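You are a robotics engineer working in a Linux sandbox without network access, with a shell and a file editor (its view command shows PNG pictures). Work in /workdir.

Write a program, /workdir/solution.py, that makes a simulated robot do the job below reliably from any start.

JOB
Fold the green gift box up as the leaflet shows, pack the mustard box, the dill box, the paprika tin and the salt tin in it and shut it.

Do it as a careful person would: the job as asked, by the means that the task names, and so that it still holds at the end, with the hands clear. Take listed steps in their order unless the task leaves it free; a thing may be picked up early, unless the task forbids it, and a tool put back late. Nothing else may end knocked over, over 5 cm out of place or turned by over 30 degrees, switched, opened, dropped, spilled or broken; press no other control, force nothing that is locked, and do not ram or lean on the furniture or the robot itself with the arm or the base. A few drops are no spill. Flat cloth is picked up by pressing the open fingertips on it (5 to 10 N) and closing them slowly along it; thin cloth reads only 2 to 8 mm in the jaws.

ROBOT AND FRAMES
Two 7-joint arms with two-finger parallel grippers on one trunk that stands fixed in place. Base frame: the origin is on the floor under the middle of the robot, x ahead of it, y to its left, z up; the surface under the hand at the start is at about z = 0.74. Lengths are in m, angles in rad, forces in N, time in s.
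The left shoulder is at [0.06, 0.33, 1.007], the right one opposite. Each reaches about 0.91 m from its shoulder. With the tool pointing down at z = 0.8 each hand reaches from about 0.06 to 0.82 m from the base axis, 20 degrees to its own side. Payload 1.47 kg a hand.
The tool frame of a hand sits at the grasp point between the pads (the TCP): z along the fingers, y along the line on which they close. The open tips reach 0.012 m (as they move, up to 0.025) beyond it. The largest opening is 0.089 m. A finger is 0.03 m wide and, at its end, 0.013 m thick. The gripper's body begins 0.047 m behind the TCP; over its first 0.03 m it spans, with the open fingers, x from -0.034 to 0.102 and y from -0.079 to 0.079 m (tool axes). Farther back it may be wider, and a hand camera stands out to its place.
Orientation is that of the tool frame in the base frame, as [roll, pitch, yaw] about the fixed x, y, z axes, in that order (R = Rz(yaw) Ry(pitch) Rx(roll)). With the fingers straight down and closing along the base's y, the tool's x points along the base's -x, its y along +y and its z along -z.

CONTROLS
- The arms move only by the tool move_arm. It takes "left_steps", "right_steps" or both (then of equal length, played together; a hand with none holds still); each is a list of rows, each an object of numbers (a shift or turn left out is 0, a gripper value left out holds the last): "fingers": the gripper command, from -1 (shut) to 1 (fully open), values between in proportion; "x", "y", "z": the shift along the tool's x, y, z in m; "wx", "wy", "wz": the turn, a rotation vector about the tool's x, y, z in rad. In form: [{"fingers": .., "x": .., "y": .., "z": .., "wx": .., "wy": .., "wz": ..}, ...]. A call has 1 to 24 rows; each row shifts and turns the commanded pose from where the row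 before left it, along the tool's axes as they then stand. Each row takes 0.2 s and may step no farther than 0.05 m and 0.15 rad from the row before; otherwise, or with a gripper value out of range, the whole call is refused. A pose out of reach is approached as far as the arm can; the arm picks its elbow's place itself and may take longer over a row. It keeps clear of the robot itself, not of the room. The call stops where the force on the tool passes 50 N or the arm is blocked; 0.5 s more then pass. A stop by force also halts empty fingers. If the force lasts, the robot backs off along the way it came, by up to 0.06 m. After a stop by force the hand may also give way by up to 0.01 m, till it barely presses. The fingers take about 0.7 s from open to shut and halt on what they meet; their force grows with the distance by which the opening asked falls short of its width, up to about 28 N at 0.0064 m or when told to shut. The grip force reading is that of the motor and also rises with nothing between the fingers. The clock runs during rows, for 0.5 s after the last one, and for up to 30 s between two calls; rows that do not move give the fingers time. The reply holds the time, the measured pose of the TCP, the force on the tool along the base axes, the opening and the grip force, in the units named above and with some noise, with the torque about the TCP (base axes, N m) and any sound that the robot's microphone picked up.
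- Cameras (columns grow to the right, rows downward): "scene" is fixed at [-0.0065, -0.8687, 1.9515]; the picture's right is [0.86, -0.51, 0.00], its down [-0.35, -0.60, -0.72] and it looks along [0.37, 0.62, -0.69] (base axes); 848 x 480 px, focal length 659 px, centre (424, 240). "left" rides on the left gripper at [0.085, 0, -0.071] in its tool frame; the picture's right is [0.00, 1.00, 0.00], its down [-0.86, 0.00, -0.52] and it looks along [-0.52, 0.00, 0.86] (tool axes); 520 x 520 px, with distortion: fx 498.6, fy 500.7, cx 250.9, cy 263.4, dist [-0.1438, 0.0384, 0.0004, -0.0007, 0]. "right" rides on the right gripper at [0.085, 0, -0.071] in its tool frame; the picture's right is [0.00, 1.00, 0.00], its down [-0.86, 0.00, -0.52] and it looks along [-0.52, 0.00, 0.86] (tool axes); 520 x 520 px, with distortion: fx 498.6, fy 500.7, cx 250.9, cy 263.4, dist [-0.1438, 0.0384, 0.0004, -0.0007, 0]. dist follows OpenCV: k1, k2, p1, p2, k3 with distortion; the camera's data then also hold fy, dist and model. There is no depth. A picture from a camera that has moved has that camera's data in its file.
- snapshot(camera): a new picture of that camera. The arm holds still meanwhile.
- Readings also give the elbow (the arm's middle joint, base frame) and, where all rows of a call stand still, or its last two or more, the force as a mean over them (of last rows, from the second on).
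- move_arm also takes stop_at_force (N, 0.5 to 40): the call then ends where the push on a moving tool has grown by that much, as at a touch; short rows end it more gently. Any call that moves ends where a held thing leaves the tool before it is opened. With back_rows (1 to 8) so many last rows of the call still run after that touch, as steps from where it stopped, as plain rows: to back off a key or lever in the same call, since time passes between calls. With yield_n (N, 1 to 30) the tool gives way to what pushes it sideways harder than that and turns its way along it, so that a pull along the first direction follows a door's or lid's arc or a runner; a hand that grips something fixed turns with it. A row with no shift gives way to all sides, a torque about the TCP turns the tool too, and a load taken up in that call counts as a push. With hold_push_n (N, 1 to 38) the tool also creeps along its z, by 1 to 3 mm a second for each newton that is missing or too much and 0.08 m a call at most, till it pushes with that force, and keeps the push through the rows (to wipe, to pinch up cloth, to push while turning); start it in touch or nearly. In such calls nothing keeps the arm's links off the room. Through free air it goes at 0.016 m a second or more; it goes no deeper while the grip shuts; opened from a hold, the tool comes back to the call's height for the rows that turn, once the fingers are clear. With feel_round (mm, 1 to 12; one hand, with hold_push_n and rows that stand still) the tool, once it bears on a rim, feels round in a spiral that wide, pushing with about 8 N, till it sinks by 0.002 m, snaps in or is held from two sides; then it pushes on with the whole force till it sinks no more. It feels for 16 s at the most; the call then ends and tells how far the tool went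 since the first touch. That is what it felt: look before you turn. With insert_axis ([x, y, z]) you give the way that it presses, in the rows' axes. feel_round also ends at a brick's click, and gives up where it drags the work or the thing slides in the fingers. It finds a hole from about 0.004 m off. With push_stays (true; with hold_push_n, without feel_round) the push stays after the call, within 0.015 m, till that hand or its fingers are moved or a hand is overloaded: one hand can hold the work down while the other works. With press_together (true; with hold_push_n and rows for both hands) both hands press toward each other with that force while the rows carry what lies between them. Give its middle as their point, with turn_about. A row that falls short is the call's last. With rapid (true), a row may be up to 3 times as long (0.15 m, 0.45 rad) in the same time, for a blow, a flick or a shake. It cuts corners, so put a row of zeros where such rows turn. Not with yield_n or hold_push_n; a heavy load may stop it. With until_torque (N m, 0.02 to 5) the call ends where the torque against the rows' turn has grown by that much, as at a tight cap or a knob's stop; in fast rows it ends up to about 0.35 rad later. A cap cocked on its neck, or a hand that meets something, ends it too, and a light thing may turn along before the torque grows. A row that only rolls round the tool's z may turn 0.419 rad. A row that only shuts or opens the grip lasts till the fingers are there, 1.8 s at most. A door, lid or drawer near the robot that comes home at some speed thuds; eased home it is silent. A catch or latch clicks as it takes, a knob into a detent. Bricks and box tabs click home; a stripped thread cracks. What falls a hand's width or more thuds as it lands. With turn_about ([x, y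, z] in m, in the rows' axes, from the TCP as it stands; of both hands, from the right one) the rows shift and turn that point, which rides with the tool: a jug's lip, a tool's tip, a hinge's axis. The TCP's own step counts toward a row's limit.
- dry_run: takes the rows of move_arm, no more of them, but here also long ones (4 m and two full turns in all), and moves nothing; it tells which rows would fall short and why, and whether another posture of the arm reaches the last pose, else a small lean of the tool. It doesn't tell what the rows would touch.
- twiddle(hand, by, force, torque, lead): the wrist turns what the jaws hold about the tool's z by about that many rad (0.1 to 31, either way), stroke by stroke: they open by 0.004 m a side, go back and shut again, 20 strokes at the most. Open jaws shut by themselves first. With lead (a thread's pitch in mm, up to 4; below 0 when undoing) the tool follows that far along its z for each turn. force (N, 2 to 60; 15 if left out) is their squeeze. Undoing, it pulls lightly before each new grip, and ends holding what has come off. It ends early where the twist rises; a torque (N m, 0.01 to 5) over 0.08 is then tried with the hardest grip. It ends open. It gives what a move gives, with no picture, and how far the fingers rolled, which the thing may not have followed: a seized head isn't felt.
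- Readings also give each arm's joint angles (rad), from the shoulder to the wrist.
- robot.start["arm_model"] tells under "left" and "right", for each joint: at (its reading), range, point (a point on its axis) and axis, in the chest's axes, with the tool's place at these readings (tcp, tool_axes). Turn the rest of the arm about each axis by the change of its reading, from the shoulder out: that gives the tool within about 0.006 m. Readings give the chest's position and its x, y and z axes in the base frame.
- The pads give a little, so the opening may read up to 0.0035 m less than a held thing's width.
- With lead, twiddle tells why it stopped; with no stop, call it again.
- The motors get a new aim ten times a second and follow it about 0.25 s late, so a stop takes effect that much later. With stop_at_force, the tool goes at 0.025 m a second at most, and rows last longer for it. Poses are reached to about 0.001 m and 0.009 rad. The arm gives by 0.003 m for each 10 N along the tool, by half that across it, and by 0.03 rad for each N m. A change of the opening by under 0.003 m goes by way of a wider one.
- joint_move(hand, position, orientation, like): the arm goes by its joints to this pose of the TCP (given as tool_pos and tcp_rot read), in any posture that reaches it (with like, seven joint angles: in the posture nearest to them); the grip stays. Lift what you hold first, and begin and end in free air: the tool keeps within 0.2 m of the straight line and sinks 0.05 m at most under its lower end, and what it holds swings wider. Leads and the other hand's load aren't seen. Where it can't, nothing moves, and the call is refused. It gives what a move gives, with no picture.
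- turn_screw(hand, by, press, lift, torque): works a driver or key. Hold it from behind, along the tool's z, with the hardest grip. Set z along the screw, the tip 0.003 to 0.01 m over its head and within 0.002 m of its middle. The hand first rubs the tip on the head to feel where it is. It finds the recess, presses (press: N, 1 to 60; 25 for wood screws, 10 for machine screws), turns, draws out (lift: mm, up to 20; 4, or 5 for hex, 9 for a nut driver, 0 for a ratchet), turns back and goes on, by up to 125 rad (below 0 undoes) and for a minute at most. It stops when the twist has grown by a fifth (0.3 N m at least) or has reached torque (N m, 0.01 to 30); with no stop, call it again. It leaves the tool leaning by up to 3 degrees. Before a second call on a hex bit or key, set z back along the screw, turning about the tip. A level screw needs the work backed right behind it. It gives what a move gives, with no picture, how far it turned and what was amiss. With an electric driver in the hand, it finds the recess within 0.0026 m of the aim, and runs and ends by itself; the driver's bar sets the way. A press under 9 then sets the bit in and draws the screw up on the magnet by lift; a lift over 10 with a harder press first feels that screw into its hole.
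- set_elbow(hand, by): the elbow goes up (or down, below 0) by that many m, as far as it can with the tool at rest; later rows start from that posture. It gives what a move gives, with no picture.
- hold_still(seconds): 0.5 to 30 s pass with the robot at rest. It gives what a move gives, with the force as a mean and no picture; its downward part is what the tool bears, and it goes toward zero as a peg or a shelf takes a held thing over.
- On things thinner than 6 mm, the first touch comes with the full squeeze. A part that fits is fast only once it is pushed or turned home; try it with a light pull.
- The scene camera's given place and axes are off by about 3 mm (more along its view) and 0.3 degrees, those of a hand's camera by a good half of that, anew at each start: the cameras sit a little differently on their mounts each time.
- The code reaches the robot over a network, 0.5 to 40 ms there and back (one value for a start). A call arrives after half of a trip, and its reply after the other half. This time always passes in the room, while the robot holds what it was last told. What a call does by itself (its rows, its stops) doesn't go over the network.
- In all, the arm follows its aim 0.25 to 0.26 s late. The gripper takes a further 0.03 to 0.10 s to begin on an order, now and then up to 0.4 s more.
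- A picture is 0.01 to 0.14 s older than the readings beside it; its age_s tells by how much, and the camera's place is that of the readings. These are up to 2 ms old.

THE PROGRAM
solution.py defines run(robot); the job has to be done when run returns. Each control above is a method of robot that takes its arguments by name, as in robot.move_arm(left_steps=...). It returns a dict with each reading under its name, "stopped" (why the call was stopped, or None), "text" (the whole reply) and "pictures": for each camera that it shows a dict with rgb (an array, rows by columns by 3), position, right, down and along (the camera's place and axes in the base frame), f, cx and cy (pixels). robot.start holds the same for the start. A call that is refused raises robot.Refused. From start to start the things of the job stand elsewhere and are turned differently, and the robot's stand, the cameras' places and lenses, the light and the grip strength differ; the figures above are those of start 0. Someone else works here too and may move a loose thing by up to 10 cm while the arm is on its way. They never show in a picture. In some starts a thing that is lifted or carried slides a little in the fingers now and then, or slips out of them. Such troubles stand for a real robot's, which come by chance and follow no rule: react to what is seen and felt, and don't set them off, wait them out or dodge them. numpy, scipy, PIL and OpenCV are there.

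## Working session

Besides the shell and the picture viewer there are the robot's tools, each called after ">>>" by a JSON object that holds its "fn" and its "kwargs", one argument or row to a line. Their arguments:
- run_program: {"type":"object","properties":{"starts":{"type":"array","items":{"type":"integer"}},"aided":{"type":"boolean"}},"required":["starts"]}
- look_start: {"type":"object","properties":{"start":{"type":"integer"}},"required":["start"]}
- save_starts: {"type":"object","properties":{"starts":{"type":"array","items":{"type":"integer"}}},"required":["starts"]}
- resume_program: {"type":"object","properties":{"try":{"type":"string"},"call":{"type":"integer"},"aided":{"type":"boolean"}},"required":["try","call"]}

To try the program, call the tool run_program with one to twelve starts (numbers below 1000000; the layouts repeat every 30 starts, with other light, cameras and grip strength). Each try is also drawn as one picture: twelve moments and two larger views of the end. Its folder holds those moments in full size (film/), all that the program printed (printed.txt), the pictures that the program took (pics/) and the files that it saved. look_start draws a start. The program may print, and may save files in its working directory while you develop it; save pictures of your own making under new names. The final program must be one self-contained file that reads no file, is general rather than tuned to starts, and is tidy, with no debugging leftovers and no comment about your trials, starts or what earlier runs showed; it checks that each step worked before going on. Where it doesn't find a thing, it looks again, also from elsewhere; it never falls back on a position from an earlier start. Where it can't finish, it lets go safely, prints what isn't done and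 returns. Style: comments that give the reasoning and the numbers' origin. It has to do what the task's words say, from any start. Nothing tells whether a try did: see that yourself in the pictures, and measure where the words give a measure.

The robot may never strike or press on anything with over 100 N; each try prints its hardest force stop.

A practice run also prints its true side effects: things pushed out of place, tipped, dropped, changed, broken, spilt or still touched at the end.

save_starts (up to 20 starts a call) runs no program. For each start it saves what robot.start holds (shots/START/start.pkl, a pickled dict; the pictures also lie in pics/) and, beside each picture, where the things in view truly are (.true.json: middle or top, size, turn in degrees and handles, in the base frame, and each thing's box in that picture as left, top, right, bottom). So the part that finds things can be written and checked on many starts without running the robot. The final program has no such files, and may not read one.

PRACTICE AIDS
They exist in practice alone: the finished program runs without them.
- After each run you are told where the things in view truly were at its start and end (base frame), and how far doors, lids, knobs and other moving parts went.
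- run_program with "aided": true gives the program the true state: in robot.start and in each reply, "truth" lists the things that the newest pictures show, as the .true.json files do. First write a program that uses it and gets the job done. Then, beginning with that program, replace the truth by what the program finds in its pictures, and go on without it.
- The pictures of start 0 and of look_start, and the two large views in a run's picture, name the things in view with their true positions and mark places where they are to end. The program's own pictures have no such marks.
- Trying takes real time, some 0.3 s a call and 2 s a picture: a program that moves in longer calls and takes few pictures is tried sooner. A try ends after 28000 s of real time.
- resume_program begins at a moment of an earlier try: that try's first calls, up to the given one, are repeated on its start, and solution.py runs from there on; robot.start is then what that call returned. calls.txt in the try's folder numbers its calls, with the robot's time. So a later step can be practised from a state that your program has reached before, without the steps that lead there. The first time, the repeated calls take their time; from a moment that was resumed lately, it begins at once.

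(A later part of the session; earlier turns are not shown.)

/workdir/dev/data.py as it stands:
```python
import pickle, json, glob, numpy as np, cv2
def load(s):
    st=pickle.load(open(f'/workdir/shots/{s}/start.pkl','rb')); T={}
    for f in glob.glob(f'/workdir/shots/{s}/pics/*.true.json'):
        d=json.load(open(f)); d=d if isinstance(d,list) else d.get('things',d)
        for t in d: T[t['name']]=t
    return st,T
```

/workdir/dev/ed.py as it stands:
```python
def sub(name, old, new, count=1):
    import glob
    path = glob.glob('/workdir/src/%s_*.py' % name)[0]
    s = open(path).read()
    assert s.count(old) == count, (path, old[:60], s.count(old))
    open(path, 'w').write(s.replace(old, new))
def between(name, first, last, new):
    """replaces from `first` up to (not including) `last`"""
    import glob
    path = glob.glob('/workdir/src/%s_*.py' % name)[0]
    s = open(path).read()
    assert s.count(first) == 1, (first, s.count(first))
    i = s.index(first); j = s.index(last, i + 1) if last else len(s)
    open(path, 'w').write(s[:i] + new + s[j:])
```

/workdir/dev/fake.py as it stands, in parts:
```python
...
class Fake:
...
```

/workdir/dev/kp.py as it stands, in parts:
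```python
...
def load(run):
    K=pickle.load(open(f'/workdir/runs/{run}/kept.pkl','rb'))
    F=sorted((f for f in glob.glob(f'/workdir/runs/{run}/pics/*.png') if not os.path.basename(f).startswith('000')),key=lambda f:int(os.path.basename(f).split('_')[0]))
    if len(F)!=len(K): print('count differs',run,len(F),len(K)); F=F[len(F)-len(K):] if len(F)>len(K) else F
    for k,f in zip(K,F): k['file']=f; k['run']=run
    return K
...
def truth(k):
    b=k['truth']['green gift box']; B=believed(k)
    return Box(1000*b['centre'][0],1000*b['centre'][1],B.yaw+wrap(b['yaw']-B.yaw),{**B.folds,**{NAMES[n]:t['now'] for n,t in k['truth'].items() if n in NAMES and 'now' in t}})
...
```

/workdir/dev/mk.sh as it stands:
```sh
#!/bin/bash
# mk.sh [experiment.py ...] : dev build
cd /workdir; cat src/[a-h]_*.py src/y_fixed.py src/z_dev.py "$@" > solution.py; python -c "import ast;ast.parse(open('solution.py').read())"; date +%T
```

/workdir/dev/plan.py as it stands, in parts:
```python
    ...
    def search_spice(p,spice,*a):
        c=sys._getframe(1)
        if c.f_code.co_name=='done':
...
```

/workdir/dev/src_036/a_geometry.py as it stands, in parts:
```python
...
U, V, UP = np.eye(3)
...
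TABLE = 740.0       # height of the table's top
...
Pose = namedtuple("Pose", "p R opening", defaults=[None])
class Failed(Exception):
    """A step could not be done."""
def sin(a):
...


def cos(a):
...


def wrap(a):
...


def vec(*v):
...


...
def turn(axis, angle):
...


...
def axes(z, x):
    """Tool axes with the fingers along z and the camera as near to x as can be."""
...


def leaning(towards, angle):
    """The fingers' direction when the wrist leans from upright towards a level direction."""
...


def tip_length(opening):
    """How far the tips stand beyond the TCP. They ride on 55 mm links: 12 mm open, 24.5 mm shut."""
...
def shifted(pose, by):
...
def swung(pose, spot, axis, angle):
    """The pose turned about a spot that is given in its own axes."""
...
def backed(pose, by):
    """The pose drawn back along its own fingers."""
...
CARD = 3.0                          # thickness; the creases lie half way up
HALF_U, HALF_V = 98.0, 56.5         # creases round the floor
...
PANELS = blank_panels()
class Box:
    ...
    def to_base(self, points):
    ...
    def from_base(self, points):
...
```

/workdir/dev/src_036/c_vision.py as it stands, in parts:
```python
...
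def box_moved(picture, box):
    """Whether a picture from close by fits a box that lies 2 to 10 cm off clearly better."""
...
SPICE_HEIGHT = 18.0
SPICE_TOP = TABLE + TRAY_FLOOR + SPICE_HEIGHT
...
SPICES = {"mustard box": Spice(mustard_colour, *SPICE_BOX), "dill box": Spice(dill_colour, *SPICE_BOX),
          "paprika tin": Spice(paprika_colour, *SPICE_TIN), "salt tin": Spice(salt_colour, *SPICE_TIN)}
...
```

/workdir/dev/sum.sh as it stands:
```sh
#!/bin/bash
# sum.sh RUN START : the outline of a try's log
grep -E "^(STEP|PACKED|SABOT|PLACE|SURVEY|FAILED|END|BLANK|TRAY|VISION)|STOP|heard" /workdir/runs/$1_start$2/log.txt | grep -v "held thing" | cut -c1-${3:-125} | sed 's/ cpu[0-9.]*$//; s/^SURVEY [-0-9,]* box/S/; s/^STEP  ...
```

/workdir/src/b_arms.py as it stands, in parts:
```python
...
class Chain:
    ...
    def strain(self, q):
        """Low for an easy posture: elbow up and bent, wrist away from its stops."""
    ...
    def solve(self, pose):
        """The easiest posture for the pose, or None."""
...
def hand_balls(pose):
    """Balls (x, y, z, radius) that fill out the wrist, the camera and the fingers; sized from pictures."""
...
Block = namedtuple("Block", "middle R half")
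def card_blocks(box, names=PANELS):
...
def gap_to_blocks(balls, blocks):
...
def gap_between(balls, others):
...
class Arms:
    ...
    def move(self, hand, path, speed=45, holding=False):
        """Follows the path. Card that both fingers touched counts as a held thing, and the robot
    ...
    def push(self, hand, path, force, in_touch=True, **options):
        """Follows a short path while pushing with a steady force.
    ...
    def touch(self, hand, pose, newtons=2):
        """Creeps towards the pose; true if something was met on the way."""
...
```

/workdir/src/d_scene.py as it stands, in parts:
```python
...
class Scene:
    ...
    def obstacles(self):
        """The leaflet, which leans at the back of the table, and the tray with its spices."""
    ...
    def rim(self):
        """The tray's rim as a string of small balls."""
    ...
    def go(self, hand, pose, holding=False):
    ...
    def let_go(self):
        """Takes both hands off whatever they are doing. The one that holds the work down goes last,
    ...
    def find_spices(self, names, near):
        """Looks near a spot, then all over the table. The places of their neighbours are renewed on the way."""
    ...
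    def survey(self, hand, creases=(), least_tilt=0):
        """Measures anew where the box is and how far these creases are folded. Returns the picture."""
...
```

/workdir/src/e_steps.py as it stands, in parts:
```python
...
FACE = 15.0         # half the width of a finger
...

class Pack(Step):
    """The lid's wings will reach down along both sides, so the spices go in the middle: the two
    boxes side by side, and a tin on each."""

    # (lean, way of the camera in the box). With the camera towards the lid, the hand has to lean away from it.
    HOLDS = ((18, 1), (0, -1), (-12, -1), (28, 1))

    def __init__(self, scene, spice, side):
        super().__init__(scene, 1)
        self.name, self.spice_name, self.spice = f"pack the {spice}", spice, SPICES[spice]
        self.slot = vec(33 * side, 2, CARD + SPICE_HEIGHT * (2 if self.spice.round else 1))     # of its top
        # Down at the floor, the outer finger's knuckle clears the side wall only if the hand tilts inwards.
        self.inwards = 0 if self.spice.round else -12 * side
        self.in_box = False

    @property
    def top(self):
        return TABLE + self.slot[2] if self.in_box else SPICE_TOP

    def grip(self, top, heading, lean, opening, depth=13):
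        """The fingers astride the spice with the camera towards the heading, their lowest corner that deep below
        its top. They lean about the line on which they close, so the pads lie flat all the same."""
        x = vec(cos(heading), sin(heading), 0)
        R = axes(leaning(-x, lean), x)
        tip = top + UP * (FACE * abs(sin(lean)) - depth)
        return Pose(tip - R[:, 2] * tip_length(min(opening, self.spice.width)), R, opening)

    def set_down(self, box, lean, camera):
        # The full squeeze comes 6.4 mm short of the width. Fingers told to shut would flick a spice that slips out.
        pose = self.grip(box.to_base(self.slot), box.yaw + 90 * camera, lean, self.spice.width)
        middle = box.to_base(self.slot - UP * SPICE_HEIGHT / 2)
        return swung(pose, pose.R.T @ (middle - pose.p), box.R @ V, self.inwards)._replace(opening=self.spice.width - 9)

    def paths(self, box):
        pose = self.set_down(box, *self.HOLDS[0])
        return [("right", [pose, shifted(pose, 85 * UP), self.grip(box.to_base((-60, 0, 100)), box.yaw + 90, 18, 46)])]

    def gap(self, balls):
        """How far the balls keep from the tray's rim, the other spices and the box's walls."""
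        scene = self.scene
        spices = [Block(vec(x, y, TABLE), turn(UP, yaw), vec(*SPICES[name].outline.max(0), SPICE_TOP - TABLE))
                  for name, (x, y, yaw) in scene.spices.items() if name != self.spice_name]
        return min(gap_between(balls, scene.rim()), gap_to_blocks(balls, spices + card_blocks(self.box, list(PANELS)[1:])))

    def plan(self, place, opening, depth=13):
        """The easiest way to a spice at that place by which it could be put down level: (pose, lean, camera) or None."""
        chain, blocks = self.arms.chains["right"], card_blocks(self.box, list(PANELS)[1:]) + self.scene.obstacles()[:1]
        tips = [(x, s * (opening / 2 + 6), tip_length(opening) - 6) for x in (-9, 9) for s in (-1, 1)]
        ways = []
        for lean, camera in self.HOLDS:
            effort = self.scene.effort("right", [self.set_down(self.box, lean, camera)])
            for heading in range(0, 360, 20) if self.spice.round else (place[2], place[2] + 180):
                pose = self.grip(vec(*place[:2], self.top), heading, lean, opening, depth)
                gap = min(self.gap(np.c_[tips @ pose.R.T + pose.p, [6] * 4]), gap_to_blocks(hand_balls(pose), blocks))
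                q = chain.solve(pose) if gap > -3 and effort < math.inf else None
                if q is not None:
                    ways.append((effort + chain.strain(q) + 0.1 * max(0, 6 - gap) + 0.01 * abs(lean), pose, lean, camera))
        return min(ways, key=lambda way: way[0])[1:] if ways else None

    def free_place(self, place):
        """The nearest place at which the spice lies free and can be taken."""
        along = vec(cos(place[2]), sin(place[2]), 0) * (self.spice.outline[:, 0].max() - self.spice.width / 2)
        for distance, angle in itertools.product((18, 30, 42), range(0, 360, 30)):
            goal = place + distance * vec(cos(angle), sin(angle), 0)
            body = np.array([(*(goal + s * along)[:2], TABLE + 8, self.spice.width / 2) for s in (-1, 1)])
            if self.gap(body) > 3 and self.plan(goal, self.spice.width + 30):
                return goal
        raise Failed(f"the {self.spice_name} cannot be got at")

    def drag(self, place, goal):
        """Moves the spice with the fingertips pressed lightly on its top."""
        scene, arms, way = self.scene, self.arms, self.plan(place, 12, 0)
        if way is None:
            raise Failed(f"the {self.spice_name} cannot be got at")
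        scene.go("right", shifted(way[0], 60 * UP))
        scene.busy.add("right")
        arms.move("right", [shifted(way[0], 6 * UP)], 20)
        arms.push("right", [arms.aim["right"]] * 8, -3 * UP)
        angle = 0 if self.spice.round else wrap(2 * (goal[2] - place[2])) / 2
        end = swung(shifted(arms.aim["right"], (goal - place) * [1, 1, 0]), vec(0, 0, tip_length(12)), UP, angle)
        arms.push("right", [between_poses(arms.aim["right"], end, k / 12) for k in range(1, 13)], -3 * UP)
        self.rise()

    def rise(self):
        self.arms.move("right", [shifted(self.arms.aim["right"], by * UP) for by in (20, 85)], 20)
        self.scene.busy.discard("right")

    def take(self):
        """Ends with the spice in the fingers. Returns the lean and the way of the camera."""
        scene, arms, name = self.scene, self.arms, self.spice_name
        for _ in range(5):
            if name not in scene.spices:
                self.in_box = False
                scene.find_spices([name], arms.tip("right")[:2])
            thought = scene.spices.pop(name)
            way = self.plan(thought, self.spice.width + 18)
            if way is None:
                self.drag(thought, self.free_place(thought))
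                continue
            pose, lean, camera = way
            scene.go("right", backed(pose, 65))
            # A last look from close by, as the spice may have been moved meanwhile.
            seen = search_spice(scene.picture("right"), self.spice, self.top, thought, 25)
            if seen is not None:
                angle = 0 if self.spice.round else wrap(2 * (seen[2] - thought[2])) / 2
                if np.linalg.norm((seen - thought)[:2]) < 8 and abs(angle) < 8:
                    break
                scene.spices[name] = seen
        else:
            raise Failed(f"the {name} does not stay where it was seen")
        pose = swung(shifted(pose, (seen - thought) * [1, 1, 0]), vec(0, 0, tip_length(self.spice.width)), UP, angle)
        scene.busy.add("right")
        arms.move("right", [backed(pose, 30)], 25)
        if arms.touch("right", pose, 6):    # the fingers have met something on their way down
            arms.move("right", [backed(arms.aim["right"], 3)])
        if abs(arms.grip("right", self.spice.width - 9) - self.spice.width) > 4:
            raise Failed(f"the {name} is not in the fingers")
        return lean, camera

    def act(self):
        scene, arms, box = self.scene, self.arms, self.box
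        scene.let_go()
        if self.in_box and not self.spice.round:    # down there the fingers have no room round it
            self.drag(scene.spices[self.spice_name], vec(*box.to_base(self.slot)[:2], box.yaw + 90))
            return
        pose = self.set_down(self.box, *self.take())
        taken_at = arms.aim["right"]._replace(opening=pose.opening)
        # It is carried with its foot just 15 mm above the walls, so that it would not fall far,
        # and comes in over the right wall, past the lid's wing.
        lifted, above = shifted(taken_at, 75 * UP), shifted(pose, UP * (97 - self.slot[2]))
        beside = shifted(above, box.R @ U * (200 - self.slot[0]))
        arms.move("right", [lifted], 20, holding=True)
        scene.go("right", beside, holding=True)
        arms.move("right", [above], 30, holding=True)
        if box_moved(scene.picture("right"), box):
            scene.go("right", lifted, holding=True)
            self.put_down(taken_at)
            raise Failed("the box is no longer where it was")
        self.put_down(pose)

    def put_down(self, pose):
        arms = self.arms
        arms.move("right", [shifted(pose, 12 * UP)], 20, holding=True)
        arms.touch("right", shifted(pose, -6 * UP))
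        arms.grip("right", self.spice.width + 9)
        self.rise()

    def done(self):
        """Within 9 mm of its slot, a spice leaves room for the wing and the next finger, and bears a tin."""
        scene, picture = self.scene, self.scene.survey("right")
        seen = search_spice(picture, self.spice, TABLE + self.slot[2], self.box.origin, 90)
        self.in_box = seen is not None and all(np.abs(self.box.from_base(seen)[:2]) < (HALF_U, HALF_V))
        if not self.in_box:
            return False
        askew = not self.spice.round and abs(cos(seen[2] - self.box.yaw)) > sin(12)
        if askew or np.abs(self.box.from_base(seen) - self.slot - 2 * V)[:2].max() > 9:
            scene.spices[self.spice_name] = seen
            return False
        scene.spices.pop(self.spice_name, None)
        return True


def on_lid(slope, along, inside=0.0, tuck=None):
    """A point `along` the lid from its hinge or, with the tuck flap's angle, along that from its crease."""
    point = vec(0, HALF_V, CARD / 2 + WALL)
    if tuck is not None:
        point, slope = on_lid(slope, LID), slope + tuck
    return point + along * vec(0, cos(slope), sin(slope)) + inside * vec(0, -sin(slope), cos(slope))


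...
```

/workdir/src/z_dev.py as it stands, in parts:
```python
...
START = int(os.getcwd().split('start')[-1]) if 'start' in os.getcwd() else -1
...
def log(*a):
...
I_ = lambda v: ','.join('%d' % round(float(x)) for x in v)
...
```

```bash
cd /workdir/dev; python - <<'EOF'
from ed import *
between('e', '''class Pack(Step):''', '''def on_lid(''', '''class Pack(Step):
    """The lid's wings will reach down along both sides, so the spices go in the middle: the two
    boxes side by side, and a tin on each."""

    # (lean, way of the camera in the box). With the camera towards the lid, the hand has to lean away from it.
    HOLDS = ((18, 1), (0, -1), (-12, -1), (28, 1))

    def __init__(self, scene, spice, side):
        super().__init__(scene, 1)
        self.name, self.spice_name, self.spice = f"pack the {spice}", spice, SPICES[spice]
        self.slot = vec(33 * side, 2, CARD + SPICE_HEIGHT * (2 if self.spice.round else 1))     # of its top
        self.in_box = False
        self.corrections = 0        # how often it was to be set right within the box

    @property
    def top(self):
        return TABLE + self.slot[2] if self.in_box else SPICE_TOP

    def grip(self, top, heading, lean, opening, tilt=0, depth=13):
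        """The fingers astride the spice with the camera towards the heading, their lowest corner that deep below
        its top. They lean about the line on which they close, so the pads lie flat all the same; a tilt about
        the heading tilts the spice too."""
        x = vec(cos(heading), sin(heading), 0)
        R = axes(leaning(-x, lean), x)
        tip = top + UP * (FACE * abs(sin(lean)) - depth)
        pose = Pose(tip - R[:, 2] * tip_length(min(opening, self.spice.width)), R, opening)
        return swung(pose, R.T @ (top - UP * SPICE_HEIGHT / 2 - pose.p), x, tilt)

    def set_down(self, box, lean, camera):
        # Down at the floor, the outer finger's knuckle clears the side wall only if the hand tilts inwards.
        tilt = 0 if self.spice.round else -12 * camera * np.sign(self.slot[0])
        pose = self.grip(box.to_base(self.slot), box.yaw + 90 * camera, lean, self.spice.width, tilt)
        # The full squeeze comes 6.4 mm short of the width. Fingers told to shut would flick a spice that slips out.
        return pose._replace(opening=self.spice.width - 9)

    def paths(self, box):
        pose = self.set_down(box, *self.HOLDS[0])
        return [("right", [pose, shifted(pose, 85 * UP), self.grip(box.to_base((-60, 0, 100)), box.yaw + 90, 18, 46)])]

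    def gap(self, balls):
        """How far the balls keep from the tray's rim, the other spices and the box's walls."""
        scene = self.scene
        spices = [Block(vec(x, y, TABLE), turn(UP, yaw), vec(*SPICES[name].outline.max(0), SPICE_TOP - TABLE))
                  for name, (x, y, yaw) in scene.spices.items() if name != self.spice_name]
        return min(gap_between(balls, scene.rim()), gap_to_blocks(balls, spices + card_blocks(self.box, list(PANELS)[1:])))

    def plan(self, place, opening, depth=13):
        """The easiest way to a spice at that place by which it could be put down: (pose, lean, camera) or None."""
        chain, blocks = self.arms.chains["right"], card_blocks(self.box, list(PANELS)[1:]) + self.scene.obstacles()[:1]
        tips = [(x, s * (opening / 2 + 6), tip_length(opening) - 6) for x in (-9, 9) for s in (-1, 1)]
        headings = range(0, 360, 20) if self.spice.round else (place[2], place[2] + 180)
        ways = []
        for lean, camera in self.HOLDS:
            effort = self.scene.effort("right", [self.set_down(self.box, lean, camera)])
            for heading, tilt in itertools.product(headings, (0, -12, 12, -24, 24) if self.in_box else (0,)):
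                pose = self.grip(vec(*place[:2], self.top), heading, lean, opening, tilt, depth - abs(tilt) / 4)
                gap = min(self.gap(np.c_[tips @ pose.R.T + pose.p, [6] * 4]), gap_to_blocks(hand_balls(pose), blocks))
                q = chain.solve(pose) if gap > -3 and effort < math.inf else None
                if q is not None:
                    cost = effort + chain.strain(q) + 0.1 * max(0, 6 - gap) + 0.01 * abs(lean) + 0.03 * abs(tilt)
                    ways.append((cost, pose, lean, camera))
        return min(ways, key=lambda way: way[0])[1:] if ways else None

    def drag_free(self, place):
        """Drags the spice, with the fingertips pressed lightly on its top, to the nearest place where it can be taken."""
        scene, arms, way = self.scene, self.arms, self.plan(place, 12, 0)
        along = vec(cos(place[2]), sin(place[2]), 0) * (self.spice.outline[:, 0].max() - self.spice.width / 2)

        def free(shift):
            body = np.array([(*(place + shift + s * along)[:2], TABLE + 8, self.spice.width / 2) for s in (-1, 1)])
            return self.gap(body) > 3 and self.plan(place + shift, self.spice.width + 30)

        shifts = (distance * vec(cos(angle), sin(angle), 0) for distance in (18, 30, 42) for angle in range(0, 360, 30))
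        shift = next(filter(free, shifts), None)
        if way is None or shift is None or self.in_box:     # card holds it back more than the fingertips can pull
            raise Failed(f"the {self.spice_name} cannot be got at")
        scene.go("right", shifted(way[0], 60 * UP))
        scene.busy.add("right")
        arms.move("right", [shifted(way[0], 6 * UP)], 20)
        arms.push("right", [arms.aim["right"]] * 8, -3 * UP)
        arms.push("right", [shifted(arms.aim["right"], shift * k / 12) for k in range(1, 13)], -3 * UP)
        self.rise()

    def rise(self):
        self.arms.move("right", [shifted(self.arms.aim["right"], by * UP) for by in (20, 85)], 20)
        self.scene.busy.discard("right")

    def take(self):
        """Ends with the spice in the fingers. Returns the lean and the way of the camera."""
        scene, arms, name = self.scene, self.arms, self.spice_name
        for _ in range(5):
            if name not in scene.spices:
                scene.find_spices([name], arms.tip("right")[:2])
            thought = scene.spices.pop(name)
            way = self.plan(thought, self.spice.width + (12 if self.in_box else 18))
            if way is None:
                self.drag_free(thought)
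                continue
            pose, lean, camera = way
            scene.go("right", backed(pose, 65))
            # A last look from close by, as the spice may have been moved meanwhile.
            seen = search_spice(scene.picture("right"), self.spice, self.top, thought, 25)
            if seen is not None:
                angle = 0 if self.spice.round else wrap(2 * (seen[2] - thought[2])) / 2
                if np.linalg.norm((seen - thought)[:2]) < 8 and abs(angle) < 8:
                    break
                scene.spices[name] = seen
        else:
            raise Failed(f"the {name} does not stay where it was seen")
        pose = swung(shifted(pose, (seen - thought) * [1, 1, 0]), vec(0, 0, tip_length(self.spice.width)), UP, angle)
        scene.busy.add("right")
        arms.move("right", [backed(pose, 30)], 25)
        if arms.touch("right", pose, 6):    # the fingers have met something on their way down
            arms.move("right", [backed(arms.aim["right"], 3)])
        if abs(arms.grip("right", self.spice.width - 9) - self.spice.width) > 4:
            raise Failed(f"the {name} is not in the fingers")
        return lean, camera

    def act(self):
        scene, arms, box = self.scene, self.arms, self.box
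        scene.let_go()
        self.corrections += self.in_box
        pose = self.set_down(self.box, *self.take())
        taken_at = arms.aim["right"]._replace(opening=pose.opening)
        # It is carried with its foot just 15 mm above the walls, so that it would not fall far,
        # and comes in over the right wall, past the lid's wing.
        lifted, above = shifted(taken_at, 75 * UP), shifted(pose, UP * (97 - self.slot[2]))
        beside = shifted(above, box.R @ U * (200 - self.slot[0]))
        arms.move("right", [lifted], 20, holding=True)
        scene.go("right", beside, holding=True)
        arms.move("right", [above], 30, holding=True)
        if box_moved(scene.picture("right"), box):
            scene.go("right", lifted, holding=True)
            self.put_down(taken_at)
            raise Failed("the box is no longer where it was")
        self.put_down(pose)

    def put_down(self, pose):
        arms = self.arms
        arms.move("right", [shifted(pose, 12 * UP)], 20, holding=True)
        arms.touch("right", shifted(pose, -6 * UP))
        arms.grip("right", self.spice.width + 9)
        self.rise()

    def out_of_the_way(self, place):
        """The wings come down to 74 mm from the middle, and the tuck flap to 44 mm before it.
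        A spice on the floor also has to keep to its own half."""
        outline = np.pad(self.spice.outline, ((0, 0), (0, 1))) @ turn(UP, place[2]).T + (*place[:2], TABLE)
        u, v, _ = self.box.from_base(outline).T
        return np.abs(u).max() < 72 and v.min() > -44 and (self.spice.round or (u * np.sign(self.slot[0])).min() > 2)

    def done(self):
        """A spice that is in the box but will not be set right is left there; shutting the lid shows whether it may."""
        scene, picture = self.scene, self.scene.survey("right")
        seen = search_spice(picture, self.spice, TABLE + self.slot[2], self.box.origin, 90)
        self.in_box = seen is not None and all(np.abs(self.box.from_base(seen)[:2]) < (HALF_U, HALF_V))
        if self.in_box and self.corrections < 2 and not self.out_of_the_way(seen):
            scene.spices[self.spice_name] = seen
            return False
        return self.in_box


''')
EOF
cat > t_inbox.py <<'EOF'
import sys,glob,pickle; sys.path.insert(0,'/workdir/dev')
import numpy as np
from fake import Fake
S={}
for f in sorted(glob.glob('/workdir/src/[a-h]_*.py')): exec(compile(open(f).read(),f,'exec'),S)
st=pickle.load(open('/workdir/runs/037_start20/states.pkl','rb')); k=[n for n,v in st.items() if v['left']==5][0]; v=st[k]
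sc=S['Scene'](Fake(S,20)); b=v['box']; sc.box=S['Box'](*b); sc.edge=v['edge']; sc.tray=v['tray']
import time
for name in ('dill box','paprika tin'):
  P=S['Pack'](sc,name,1); P.in_box=True
  for vv,yaw in ((2,0),(-15,0),(18,0),(2,25),(2,50),(2,90)) if 'box' in name else ((2,0),(-25,0),(25,0)):
    row=[]; t=time.time()
    for u in (0,15,33,42,48,54,60):
        place=np.r_[sc.box.to_base((u,vv,0))[:2],sc.box.yaw+90+yaw]
        r=P.plan(place,P.spice.width+12)
        if r is None: row.append('   -   ')
        else: row.append('%3d/%3d'%(r[1],np.degrees(np.arcsin(r[0].R[2,1]))))
        row[-1]+='*' if P.out_of_the_way(place) else ' '
    print(name[0],'v%3d yaw%3d'%(vv,yaw),*row,'%.1fs'%((time.time()-t)/7))
EOF
OMP_NUM_THREADS=1 python t_inbox.py
```

```text
d v  2 yaw  0   0/  0    0/  0    0/-12*  18/ 12*  18/ 24*  18/ 24     -     0.2s
d v-15 yaw  0   0/  0    0/  0    0/-12   18/ 12    0/-24   18/ 24     -     0.2s
d v 18 yaw  0   0/  0    0/  0    0/-12*  18/ 12*  18/ 24*  18/ 24     -     0.2s
d v  2 yaw 25  18/  0   18/  0    0/-12    0/-12    0/-12    0/ 24     -     0.2s
d v  2 yaw 50   0/  0    0/  0    0/  0    0/  0  -12/ 12  -12/ 12  -12/ 12  0.2s
d v  2 yaw 90    -        -        -        -        -        -        -     0.1s
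p v  2 yaw  0   0/  0*   0/  0*   0/  0*   0/  0*   0/  0* -12/  0  -12/  0  1.7s
p v-25 yaw  0   0/  0    0/  0    0/  0    0/ 12    0/ 24   18/ 24   18/ 24  1.4s
p v 25 yaw  0   0/  0*   0/  0*  18/  0*  18/ 12*  18/ 12*  28/  0    0/ 24  1.4s
```

```bash
cd /workdir; cat > dev/x_sab2.py <<'EOF'

_put, _plan, _take, _pdone = Pack.put_down, Pack.plan, Pack.take, Pack.done
SPOIL = {20: {'dill box': ('fall', 19, 0, 0, 25), 'paprika tin': ('shift', 0, -28, 0)},
         1: {n: ('fall', 0, 0, 0, 0) for n in SPICES}, 3: {'mustard box': ('shift', -5, -6, 25), 'dill box': ('drop', 0), 'salt tin': ('fall', 30, 0, 0, 0)},
         16: {'mustard box': ('fall', 55, 0, 0, 0), 'paprika tin': ('fall', 25, 0, 0, 0), 'salt tin': ('fall', 70, 0, 0, 0)}}.get(START, {})
def put_(s, pose):
    k = SPOIL.get(s.spice_name)
    if k and k[0] in ('shift', 'fall'):
        del SPOIL[s.spice_name]; log('SABOTAGE', k)
        pose = swung(shifted(pose, s.box.R @ vec(k[1], k[2], 0)), vec(0, 0, tip_length(42)), UP, k[3])
        if k[0] == 'fall':
            s.arms.move('right', [shifted(pose, (k[4] or 97 - s.slot[2]) * UP)], 20, holding=True); s.arms.grip('right', s.spice.width + 5); raise Failed('sabotage')
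    _put(s, pose)
def take_(s):
    r = _take(s); k = SPOIL.get(s.spice_name)
    if k and k[0] == 'drop':
        del SPOIL[s.spice_name]; log('SABOTAGE', k)
        p = shifted(s.arms.aim['right'], 75 * UP); s.arms.move('right', [p], 20, holding=True)
        s.arms.grip('right', 60); raise Failed('sabotage')
    return r
def pdone_(s):
    r = _pdone(s); T = s.arms.robot.truth.get(s.spice_name)
    log('PACKED', s.spice_name, r, s.in_box, I_([*s.box.from_base(1000 * np.array(T['centre'])), wrap(T.get('yaw', 0) - s.box.yaw - 90), T.get('tilt', 0)]) if T else ''); return r
Pack.put_down, Pack.take, Pack.done = put_, take_, pdone_
EOF
dev/mk.sh dev/x_sab2.py; (SMOKE=1 OMP_NUM_THREADS=1 python dev/plan.py 20 2>&1 | grep -v J7 | tail -3 | cut -c1-400)
```

```text
19:21:32
  UNREACHABLE right [ 0.4 -0.3  1.1] [-1.1 -0.7  0.9  2.1  0.5  1.5  2.7]
20 t644 cpu27 r a-25>40 c1 H(-30,29) az150 l40 c1[8s] LiftBa-1@95,140,-0[5s] FoldEa-1@95,140,-90[0s] m0[0s] d0[0s] p0[1s] s0[1s] shut0 
```

>>> {"fn": "run_program", "kwargs": {
  "starts": [20,1,3,16],
  "aided": true
}}

```text
start 20: the program ran to its end; ended at 963 s after 443 calls; force stops 0; side effects: none; picture: runs/038_start20/film.png
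truly, at the start (base frame, m): green gift box middle [0.603, 0.13, 0.741], turned -89.0 degrees; mustard box middle [0.643, -0.224, 0.753], turned -13.0 degrees; green gift box inside top [0.607, 0.13, 0.743], turned -89.0 degrees; dill box middle [0.738, -0.329, 0.753], turned -13.0 degrees; paprika tin middle [0.759, -0.256, 0.753], turned -22.0 degrees; salt tin middle [0.623, -0.297, 0.753], turned -22.0 degrees; green gift box front wall middle [0.516, 0.128, 0.741], turned to 0.0 degrees (shut 90.0, open 0.0); green gift box left front ear middle [0.515, 0.248, 0.741], turned to -0.0 degrees (shut 90.0, open 0.0); green gift box right front ear middle [0.519, 0.008, 0.741], turned to -0.0 degrees (shut 90.0, open 0.0); green gift box left outer wall middle [0.601, 0.259, 0.741], turned to -0.0 degrees (shut 90.0, open 0.0); green gift box right outer wall middle [0.605, 0.001, 0.741], turned to -0.0 degrees (shut 90.0, open 0.0); green gift box left wall top middle [0.6, 0.292, 0.741], turned to 0.0 degrees (shut 90.0, open 0.0); green gift box right wall top middle [0.606, -0.033, 0.741], turned to 0.0 degrees (shut 90.0, open 0.0); green gift box left inner wall middle [0.6, 0.326, 0.741], turned to 0.0 degrees (shut 90.0, open 0.0); green gift box back wall middle [0.69, 0.131, 0.741], turned to -0.0 degrees (shut 90.0, open 0.0); green gift box right inner wall middle [0.606, -0.067, 0.741], turned to 0.0 degrees (shut 90.0, open 0.0)
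truly, at the end (base frame, m): green gift box middle [0.518, 0.125, 0.741], turned -90.0 degrees; green gift box left wall top middle [0.519, 0.22, 0.803], turned to 84.2 degrees (shut 90.0, open 0.0); green gift box left front ear middle [0.486, 0.22, 0.772], turned to 89.5 degrees (shut 90.0, open 0.0); green gift box left lid wing middle [0.516, 0.207, 0.789], turned to 102.9 degrees (shut 90.0, open 0.0); green gift box left outer wall middle [0.519, 0.223, 0.772], turned to 89.6 degrees (shut 90.0, open 0.0); green gift box left inner wall middle [0.519, 0.216, 0.773], turned to 95.0 degrees (shut 90.0, open 0.0); green gift box tuck flap middle [0.464, 0.125, 0.792], turned to 97.2 degrees (shut 90.0, open 0.0); green gift box lid middle [0.519, 0.125, 0.811], turned to 79.9 degrees (shut 90.0, open 0.0); green gift box front wall middle [0.46, 0.125, 0.772], turned to 87.0 degrees (shut 90.0, open 0.0)
truly, parts that move: green gift box front wall turns from 90 (shut) to 0 (open) degrees: 0 at the start, 0 to 151.3 on the way, 87 at the end; green gift box left front ear turns from 90 (shut) to 0 (open) degrees: -0 at the start, -45.9 to 151.2 on the way, 89.5 at the end; green gift box right front ear turns from 90 (shut) to 0 (open) degrees: -0 at the start, -45.9 to 156.6 on the way, 89.5 at the end; green gift box left outer wall turns from 90 (shut) to 0 (open) degrees: -0 at the start, -0.9 to 90.4 on the way, 89.6 at the end; green gift box right outer wall turns from 90 (shut) to 0 (open) degrees: -0 at the start, -0 to 90.4 on the way, 89.6 at the end; green gift box left wall top turns from 90 (shut) to 0 (open) degrees: 0 at the start, -0.1 to 99.4 on the way, 84.2 at the end; green gift box right wall top turns from 90 (shut) to 0 (open) degrees: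 0 at the start, -0.1 to 91.6 on the way, 82 at the end; green gift box left inner wall turns from 90 (shut) to 0 (open) degrees: 0 at the start, -0.1 to 109.6 on the way, 95 at the end
Stopped, as it did not come out as it should. Not done: shut the lid.

start 1: the program ran to its end; ended at 801 s after 365 calls; force stops 0; side effects: none; picture: runs/038_start1/film.png
truly, at the start (base frame, m): green gift box middle [0.494, 0.258, 0.741], turned -70.0 degrees; mustard box middle [0.482, -0.303, 0.753], turned 72.0 degrees; green gift box inside top [0.498, 0.26, 0.743], turned -70.0 degrees; dill box middle [0.596, -0.218, 0.753], turned 72.0 degrees; paprika tin middle [0.525, -0.191, 0.753], turned 63.0 degrees; salt tin middle [0.553, -0.33, 0.753], turned 63.0 degrees; green gift box right front ear middle [0.455, 0.116, 0.741], turned to -0.0 degrees (shut 90.0, open 0.0); green gift box front wall middle [0.413, 0.228, 0.741], turned to 0.0 degrees (shut 90.0, open 0.0); green gift box right outer wall middle [0.539, 0.137, 0.741], turned to -0.0 degrees (shut 90.0, open 0.0); green gift box right wall top middle [0.551, 0.105, 0.741], turned to 0.0 degrees (shut 90.0, open 0.0); seasoning tray middle [0.539, -0.26, 0.746], turned 69.0 degrees; green gift box right inner wall middle [0.562, 0.074, 0.741], turned to 0.0 degrees (shut 90.0, open 0.0); green gift box right back ear middle [0.616, 0.175, 0.741], turned to 0.0 degrees (shut 90.0, open 0.0); green gift box back wall middle [0.576, 0.288, 0.741], turned to -0.0 degrees (shut 90.0, open 0.0); green gift box left front ear middle [0.373, 0.341, 0.741], turned to -0.0 degrees (shut 90.0, open 0.0); green gift box left outer wall middle [0.45, 0.379, 0.741], turned to -0.0 degrees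 (shut 90.0, open 0.0)
truly, at the end (base frame, m): green gift box middle [0.484, 0.143, 0.741], turned -91.0 degrees; green gift box left wall top middle [0.486, 0.238, 0.803], turned to 81.2 degrees (shut 90.0, open 0.0); green gift box left outer wall middle [0.486, 0.241, 0.772], turned to 89.6 degrees (shut 90.0, open 0.0); green gift box left inner wall middle [0.486, 0.234, 0.774], turned to 98.1 degrees (shut 90.0, open 0.0); green gift box left lid wing middle [0.486, 0.225, 0.779], turned to 103.0 degrees (shut 90.0, open 0.0); seasoning tray middle [0.539, -0.26, 0.746], turned 69.0 degrees; green gift box lid middle [0.484, 0.143, 0.801], turned to 90.4 degrees (shut 90.0, open 0.0); green gift box front wall middle [0.427, 0.144, 0.772], turned to 89.1 degrees (shut 90.0, open 0.0); green gift box tuck flap middle [0.43, 0.144, 0.772], turned to 89.2 degrees (shut 90.0, open 0.0); red napkin middle [0.566, -0.696, 0.762]; green gift box back wall middle [0.54, 0.141, 0.772], turned to 91.3 degrees (shut 90.0, open 0.0)
truly, parts that move: green gift box right front ear turns from 90 (shut) to 0 (open) degrees: -0 at the start, -37.8 to 155.3 on the way, 89.5 at the end; green gift box front wall turns from 90 (shut) to 0 (open) degrees: 0 at the start, 0 to 149.3 on the way, 89.1 at the end; green gift box right outer wall turns from 90 (shut) to 0 (open) degrees: -0 at the start, -0 to 90.4 on the way, 89.6 at the end; green gift box right wall top turns from 90 (shut) to 0 (open) degrees: 0 at the start, -0.1 to 97.4 on the way, 83.9 at the end; green gift box right inner wall turns from 90 (shut) to 0 (open) degrees: 0 at the start, -0.1 to 107.5 on the way, 95.4 at the end; green gift box right back ear turns from 90 (shut) to 0 (open) degrees: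 0 at the start, -77.2 to 154.6 on the way, 89.5 at the end; green gift box back wall turns from 90 (shut) to 0 (open) degrees: -0 at the start, -0 to 162 on the way, 91.3 at the end; green gift box left front ear turns from 90 (shut) to 0 (open) degrees: -0 at the start, -37.8 to 151.7 on the way, 89.5 at the end
The box is folded, packed and shut.

start 3: the program ran to its end; ended at 835 s after 365 calls; force stops 1, the hardest at 50 N; side effects: none; picture: runs/038_start3/film.png
truly, at the start (base frame, m): green gift box middle [0.586, 0.224, 0.741], turned -137.0 degrees; mustard box middle [0.718, -0.321, 0.753], turned -140.0 degrees; green gift box inside top [0.589, 0.221, 0.743], turned -137.0 degrees; dill box middle [0.577, -0.332, 0.753], turned -140.0 degrees; paprika tin middle [0.622, -0.393, 0.753], turned -149.0 degrees; salt tin middle [0.673, -0.26, 0.753], turned -149.0 degrees; green gift box right inner wall middle [0.444, 0.089, 0.741], turned to 0.0 degrees (shut 90.0, open 0.0); green gift box right wall top middle [0.468, 0.112, 0.741], turned to 0.0 degrees (shut 90.0, open 0.0); green gift box right outer wall middle [0.493, 0.136, 0.741], turned to -0.0 degrees (shut 90.0, open 0.0); green gift box right back ear middle [0.558, 0.08, 0.741], turned to 0.0 degrees (shut 90.0, open 0.0); green gift box right front ear middle [0.44, 0.204, 0.741], turned to -0.0 degrees (shut 90.0, open 0.0); green gift box right lid wing middle [0.626, 0.023, 0.741], turned to 0.0 degrees (shut 90.0, open 0.0); green gift box back wall middle [0.646, 0.161, 0.741], turned to -0.0 degrees (shut 90.0, open 0.0); green gift box front wall middle [0.527, 0.287, 0.741], turned to 0.0 degrees (shut 90.0, open 0.0); green gift box lid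 middle [0.705, 0.099, 0.741], turned to -0.0 degrees (shut 90.0, open 0.0); seasoning tray middle [0.648, -0.327, 0.746], turned -143.0 degrees
truly, at the end (base frame, m): green gift box middle [0.49, 0.136, 0.741], turned -91.0 degrees; green gift box left wall top middle [0.493, 0.231, 0.803], turned to 80.1 degrees (shut 90.0, open 0.0); green gift box left outer wall middle [0.493, 0.234, 0.772], turned to 89.6 degrees (shut 90.0, open 0.0); green gift box left inner wall middle [0.493, 0.227, 0.774], turned to 99.2 degrees (shut 90.0, open 0.0); green gift box left lid wing middle [0.493, 0.218, 0.779], turned to 102.3 degrees (shut 90.0, open 0.0); green gift box lid middle [0.49, 0.136, 0.801], turned to 90.2 degrees (shut 90.0, open 0.0); green gift box tuck flap middle [0.436, 0.137, 0.773], turned to 89.4 degrees (shut 90.0, open 0.0); green gift box front wall middle [0.433, 0.138, 0.772], turned to 89.1 degrees (shut 90.0, open 0.0); seasoning tray middle [0.648, -0.327, 0.746], turned -143.0 degrees; green gift box back wall middle [0.546, 0.135, 0.772], turned to 91.3 degrees (shut 90.0, open 0.0)
truly, parts that move: green gift box right inner wall turns from 90 (shut) to 0 (open) degrees: 0 at the start, 0 to 109.5 on the way, 99.2 at the end; green gift box right wall top turns from 90 (shut) to 0 (open) degrees: 0 at the start, 0 to 97.2 on the way, 80.1 at the end; green gift box right outer wall turns from 90 (shut) to 0 (open) degrees: -0 at the start, -0 to 90.4 on the way, 89.6 at the end; green gift box right back ear turns from 90 (shut) to 0 (open) degrees: 0 at the start, -77.2 to 90 on the way, 89.5 at the end; green gift box right front ear turns from 90 (shut) to 0 (open) degrees: -0 at the start, -42.2 to 152.5 on the way, 89.5 at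 the end; green gift box right lid wing turns from 90 (shut) to 0 (open) degrees: 0 at the start, 0 to 172 on the way, 103.3 at the end; green gift box back wall turns from 90 (shut) to 0 (open) degrees: -0 at the start, -0 to 162 on the way, 91.3 at the end; green gift box front wall turns from 90 (shut) to 0 (open) degrees: 0 at the start, 0 to 150.4 on the way, 89.1 at the end
The box is folded, packed and shut.

start 16: the program ran to its end; ended at 1108 s after 505 calls; force stops 1, the hardest at 50 N; side effects: none; picture: runs/038_start16/film.png
truly, at the start (base frame, m): green gift box middle [0.526, 0.138, 0.741], turned 35.0 degrees; mustard box middle [0.627, -0.094, 0.753], turned -41.0 degrees; green gift box inside top [0.524, 0.141, 0.743], turned 35.0 degrees; dill box middle [0.66, -0.232, 0.753], turned -41.0 degrees; paprika tin middle [0.713, -0.178, 0.753], turned -50.0 degrees; salt tin middle [0.574, -0.148, 0.753], turned -50.0 degrees; green gift box left back ear middle [0.379, 0.138, 0.741], turned to 0.0 degrees (shut 90.0, open 0.0); green gift box back wall middle [0.476, 0.209, 0.741], turned to -0.0 degrees (shut 90.0, open 0.0); green gift box left outer wall middle [0.421, 0.063, 0.741], turned to -0.0 degrees (shut 90.0, open 0.0); green gift box left lid wing middle [0.337, 0.216, 0.741], turned to -0.0 degrees (shut 90.0, open 0.0); green gift box lid middle [0.426, 0.279, 0.741], turned to -0.0 degrees (shut 90.0, open 0.0); green gift box left wall top middle [0.393, 0.044, 0.741], turned to -0.0 degrees (shut 90.0, open 0.0); green gift box left inner wall middle [0.366, 0.024, 0.741], turned to -0.0 degrees (shut 90.0, open 0.0); green gift box left front ear middle [0.478, -0.001, 0.741], turned to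 -0.0 degrees (shut 90.0, open 0.0); green gift box front wall middle [0.576, 0.067, 0.741], turned to 0.0 degrees (shut 90.0, open 0.0); green gift box right back ear middle [0.574, 0.277, 0.741], turned to 0.0 degrees (shut 90.0, open 0.0)
truly, at the end (base frame, m): green gift box middle [0.482, 0.137, 0.741], turned -91.0 degrees; green gift box left wall top middle [0.484, 0.233, 0.803], turned to 81.4 degrees (shut 90.0, open 0.0); green gift box left lid wing middle [0.479, 0.219, 0.795], turned to 103.0 degrees (shut 90.0, open 0.0); green gift box left outer wall middle [0.484, 0.236, 0.772], turned to 89.5 degrees (shut 90.0, open 0.0); green gift box left inner wall middle [0.484, 0.229, 0.774], turned to 97.9 degrees (shut 90.0, open 0.0); green gift box left back ear middle [0.563, 0.239, 0.771], turned to -71.7 degrees (shut 90.0, open 0.0); green gift box tuck flap middle [0.43, 0.138, 0.802], turned to 100.9 degrees (shut 90.0, open 0.0); green gift box lid middle [0.484, 0.137, 0.816], turned to 74.7 degrees (shut 90.0, open 0.0); green gift box front wall middle [0.425, 0.138, 0.772], turned to 88.8 degrees (shut 90.0, open 0.0); green gift box back wall middle [0.538, 0.137, 0.772], turned to 91.3 degrees (shut 90.0, open 0.0)
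truly, parts that move: green gift box left back ear turns from 90 (shut) to 0 (open) degrees: 0 at the start, -78.8 to 0.4 on the way, -71.7 at the end; green gift box back wall turns from 90 (shut) to 0 (open) degrees: -0 at the start, -0 to 162.6 on the way, 91.3 at the end; green gift box left outer wall turns from 90 (shut) to 0 (open) degrees: -0 at the start, -1.8 to 89.9 on the way, 89.5 at the end; green gift box left lid wing turns from 90 (shut) to 0 (open) degrees: -0 at the start, -0 to 172 on the way, 103 at the end; green gift box lid turns from 90 (shut) to 0 (open) degrees: -0 at the start, -71.6 to 74.7 on the way, 74.7 at the end; green gift box left wall top turns from 90 (shut) to 0 (open) degrees: -0 at the start, -0.1 to 98.4 on the way, 81.4 at the end; green gift box left inner wall turns from 90 (shut) to 0 (open) degrees: -0 at the start, -0.1 to 110.5 on the way, 97.9 at the end; green gift box left front ear turns from 90 (shut) to 0 (open) degrees: -0 at the start, -27.9 to 154.4 on the way, 89.5 at the end
Stopped, as it did not come out as it should. Not done: shut the lid.
```

```bash
cd /workdir; for s in 20 1 3 16; do echo "== $s"; grep -E "^(PACKED|SABOT|FAILED|VISION)|touch<act" runs/038_start$s/log.txt | cut -c1-110 | grep -v "FAILED sabot" | tail -22; done; dev/sum.sh 038 16 | sed -n 2,11p | cut -c1-700
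```

```text
== 20
PACKED mustard box True True -45,10,12,-178,0
SABOTAGE ('fall', 19, 0, 0, 25)
PACKED dill box False True 55,7,12,180,0
FAILED the dill box is not in the fingers
PACKED dill box False True 57,7,12,-179,0
FAILED the dill box is not in the fingers
PACKED dill box True True 62,8,12,-178,0
SABOTAGE ('shift', 0, -28, 0)
PACKED paprika tin False True 27,-25,23,143,34
FAILED the paprika tin is not in the fingers
PACKED paprika tin False True 19,-24,21,139,25
FAILED the paprika tin is not in the fingers
PACKED paprika tin True True 17,-25,12,137,0
FAILED the right hand was stopped in row 2 (right hand): the held thing left the tool; the commanded pose is n
PACKED salt tin False False 426,97,13,-29,0
PACKED salt tin True True -34,3,30,111,0
384 t825 touch<act:1773 l 1,-44,69 F -2,4,9 o90 H1 box 1,-1,0,0 
397 t856 touch<act:1773 l 0,-44,71 F 0,1,2 o89 H0 box 1,-2,-2,0 rlw=105
VISION-ERR None {'lid': 79.2}
411 t888 touch<act:1773 l 1,-44,70 F 0,0,2 o89 H0 box 1,-2,-1,0 
424 t918 touch<act:1773 l 0,-43,69 F 0,0,3 o89 H-1 box 2,-1,0,0 
437 t948 touch<act:1773 l 0,-43,69 F -1,0,2 o89 H1 box 1,-2,0,0 l=80 rlw=108
== 1
188 t447 touch<act:1439 r 95,-22,32 F 2,-4,3 o14 H24 box 2,0,0,0 rwt=73 riw=98
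193 t455 touch<act:1439 r 97,-22,20 F 4,0,4 o10 H22 box 1,0,0,0 rwt=84 riw=96
230 t528 touch<act:1439 l -95,-19,25 F 0,-5,14 o13 H20 box -1,0,0,0 
235 t535 touch<act:1439 l -96,-20,21 F -2,-3,14 o9 H21 box -1,0,0,0 lwt=81 liw=99
SABOTAGE ('fall', 0, 0, 0, 0)
PACKED mustard box True True -36,5,12,-180,0
SABOTAGE ('fall', 0, 0, 0, 0)
PACKED dill box True True 36,4,12,177,0
SABOTAGE ('fall', 0, 0, 0, 0)
PACKED paprika tin True True 32,3,30,-131,0
SABOTAGE ('fall', 0, 0, 0, 0)
PACKED salt tin True True -33,4,30,-117,0
359 t785 touch<act:1773 l 1,-50,62 F 1,2,4 o89 H1 box 1,-3,0,0 l=90 tf=89
== 3
182 t447 touch<act:1439 r 95,-21,31 F 12,-6,17 o10 H24 box 0,1,0,0 
219 t519 touch<act:1439 l -97,-19,26 F -2,-7,16 o9 H20 box -2,-1,0,0 
SABOTAGE ('shift', -5, -6, 25)
PACKED mustard box True True -38,-3,12,26,0
SABOTAGE ('drop', 0)
PACKED dill box False False 467,91,13,-134,0
PACKED dill box True True 34,4,12,0,0
PACKED paprika tin True True 32,7,30,31,0
SABOTAGE ('fall', 30, 0, 0, 0)
PACKED salt tin True True -10,3,39,45,26
359 t819 touch<act:1773 l 1,-49,62 F 0,1,3 o89 H-1 box 1,-1,0,0 l=90 tf=90 llw=102
== 16
SABOTAGE ('fall', 55, 0, 0, 0)
PACKED mustard box False True 22,3,12,178,0
PACKED mustard box True True -34,2,12,179,0
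PACKED dill box True True 34,3,12,-180,0
SABOTAGE ('fall', 25, 0, 0, 0)
PACKED paprika tin False True 64,-1,25,120,43
FAILED the paprika tin does not stay where it was seen
PACKED paprika tin False True 64,0,25,120,43
FAILED the paprika tin does not stay where it was seen
PACKED paprika tin True True 64,0,25,120,43
SABOTAGE ('fall', 70, 0, 0, 0)
PACKED salt tin True True 34,0,42,117,38
442 t966 touch<act:1773 l 1,-41,73 F 0,-1,3 o90 H-1 box 0,-4,1,0 rlw=102
VISION-ERR None {'lid': 73.9}
456 t998 touch<act:1773 l 0,-43,75 F -1,1,2 o89 H0 box -1,-3,0,0 
VISION-ERR None {'lid': 74.1}
470 t1029 touch<act:1773 l 1,-42,75 F 0,0,3 o89 H-0 box 0,-2,0,0 rlw=101
VISION-ERR None {'lid': 74.3}
485 t1061 touch<act:1773 l 0,-44,75 F 0,0,2 o89 H0 box 0,-2,0,0 l=74
VISION-ERR None {'lid': 74.5}
499 t1093 touch<act:1773 l 0,-43,74 F 0,0,1 o89 H0 box 1,-2,0,0 rlw=100
VISION-ERR None {'lid': 74.7}
# raise the front wall call 18 | S -1,1,0,0 fw=86(86) lfe=-14(-13) rfe=-14(-13)
# lift the back wall call 45 | PLACE 479,140,0 | S -1,0,0,0  | S -1,0,0,0 bw=36(36)
# crease the back wall call 75 | S -2,-1,1,0 bw=93(93) l=-31(-33) lbe=-43(-44) rbe=-44(-44)
# fold in the left ears call 95 | PLACE 479,300,-90 | S 0,-2,0,0 l=-50(-37) |  row 4 (right hand): the force on the tool passed its limit at 50 N (the readings are from | S -2,-4,0,0 lfe=87(88) lbe=87(?) l=-57(-37) | VERR None {'lid': -37.4}
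# fold in the right ears call 133 | S 0,-1,0,0 rfe=88(86) rbe=87(87) l=-39(-39)
# lift the right side wall call 160 | S 0,-2,0,0 row=41(?) l=-39(-39)
# roll the right side wall over the ears call 174 |  click, click | S 0,-2,0,0 row=89(?) riw=98(99) l=-40(-39)
# lift the left side wall call 191 | S -1,0,0,0 low=39(?) l=-39(-39)
# roll the left side wall over the ears call 211 | S 0,-1,0,0 low=88(?) liw=98(109) l=-41(-39) |  click, click | S 0,-1,0,0 low=88(?) liw=98(98) l=-41(-39)
# pack the mustard box call 263 | PLACE 479,140,-90 | S 0,-1,0,0 l=-40(-39) | SABOTAGE ('fall', 55, 0, 0, 0) | FAILED sabotage | S 0,-1,0,0 l=-40(-39) | PACKED mustard box False True 22,3,12,178,0 | S 0,-1,0,0 l=-39(-39) | PACKED mustard box True True -34,2,12,179,0
```

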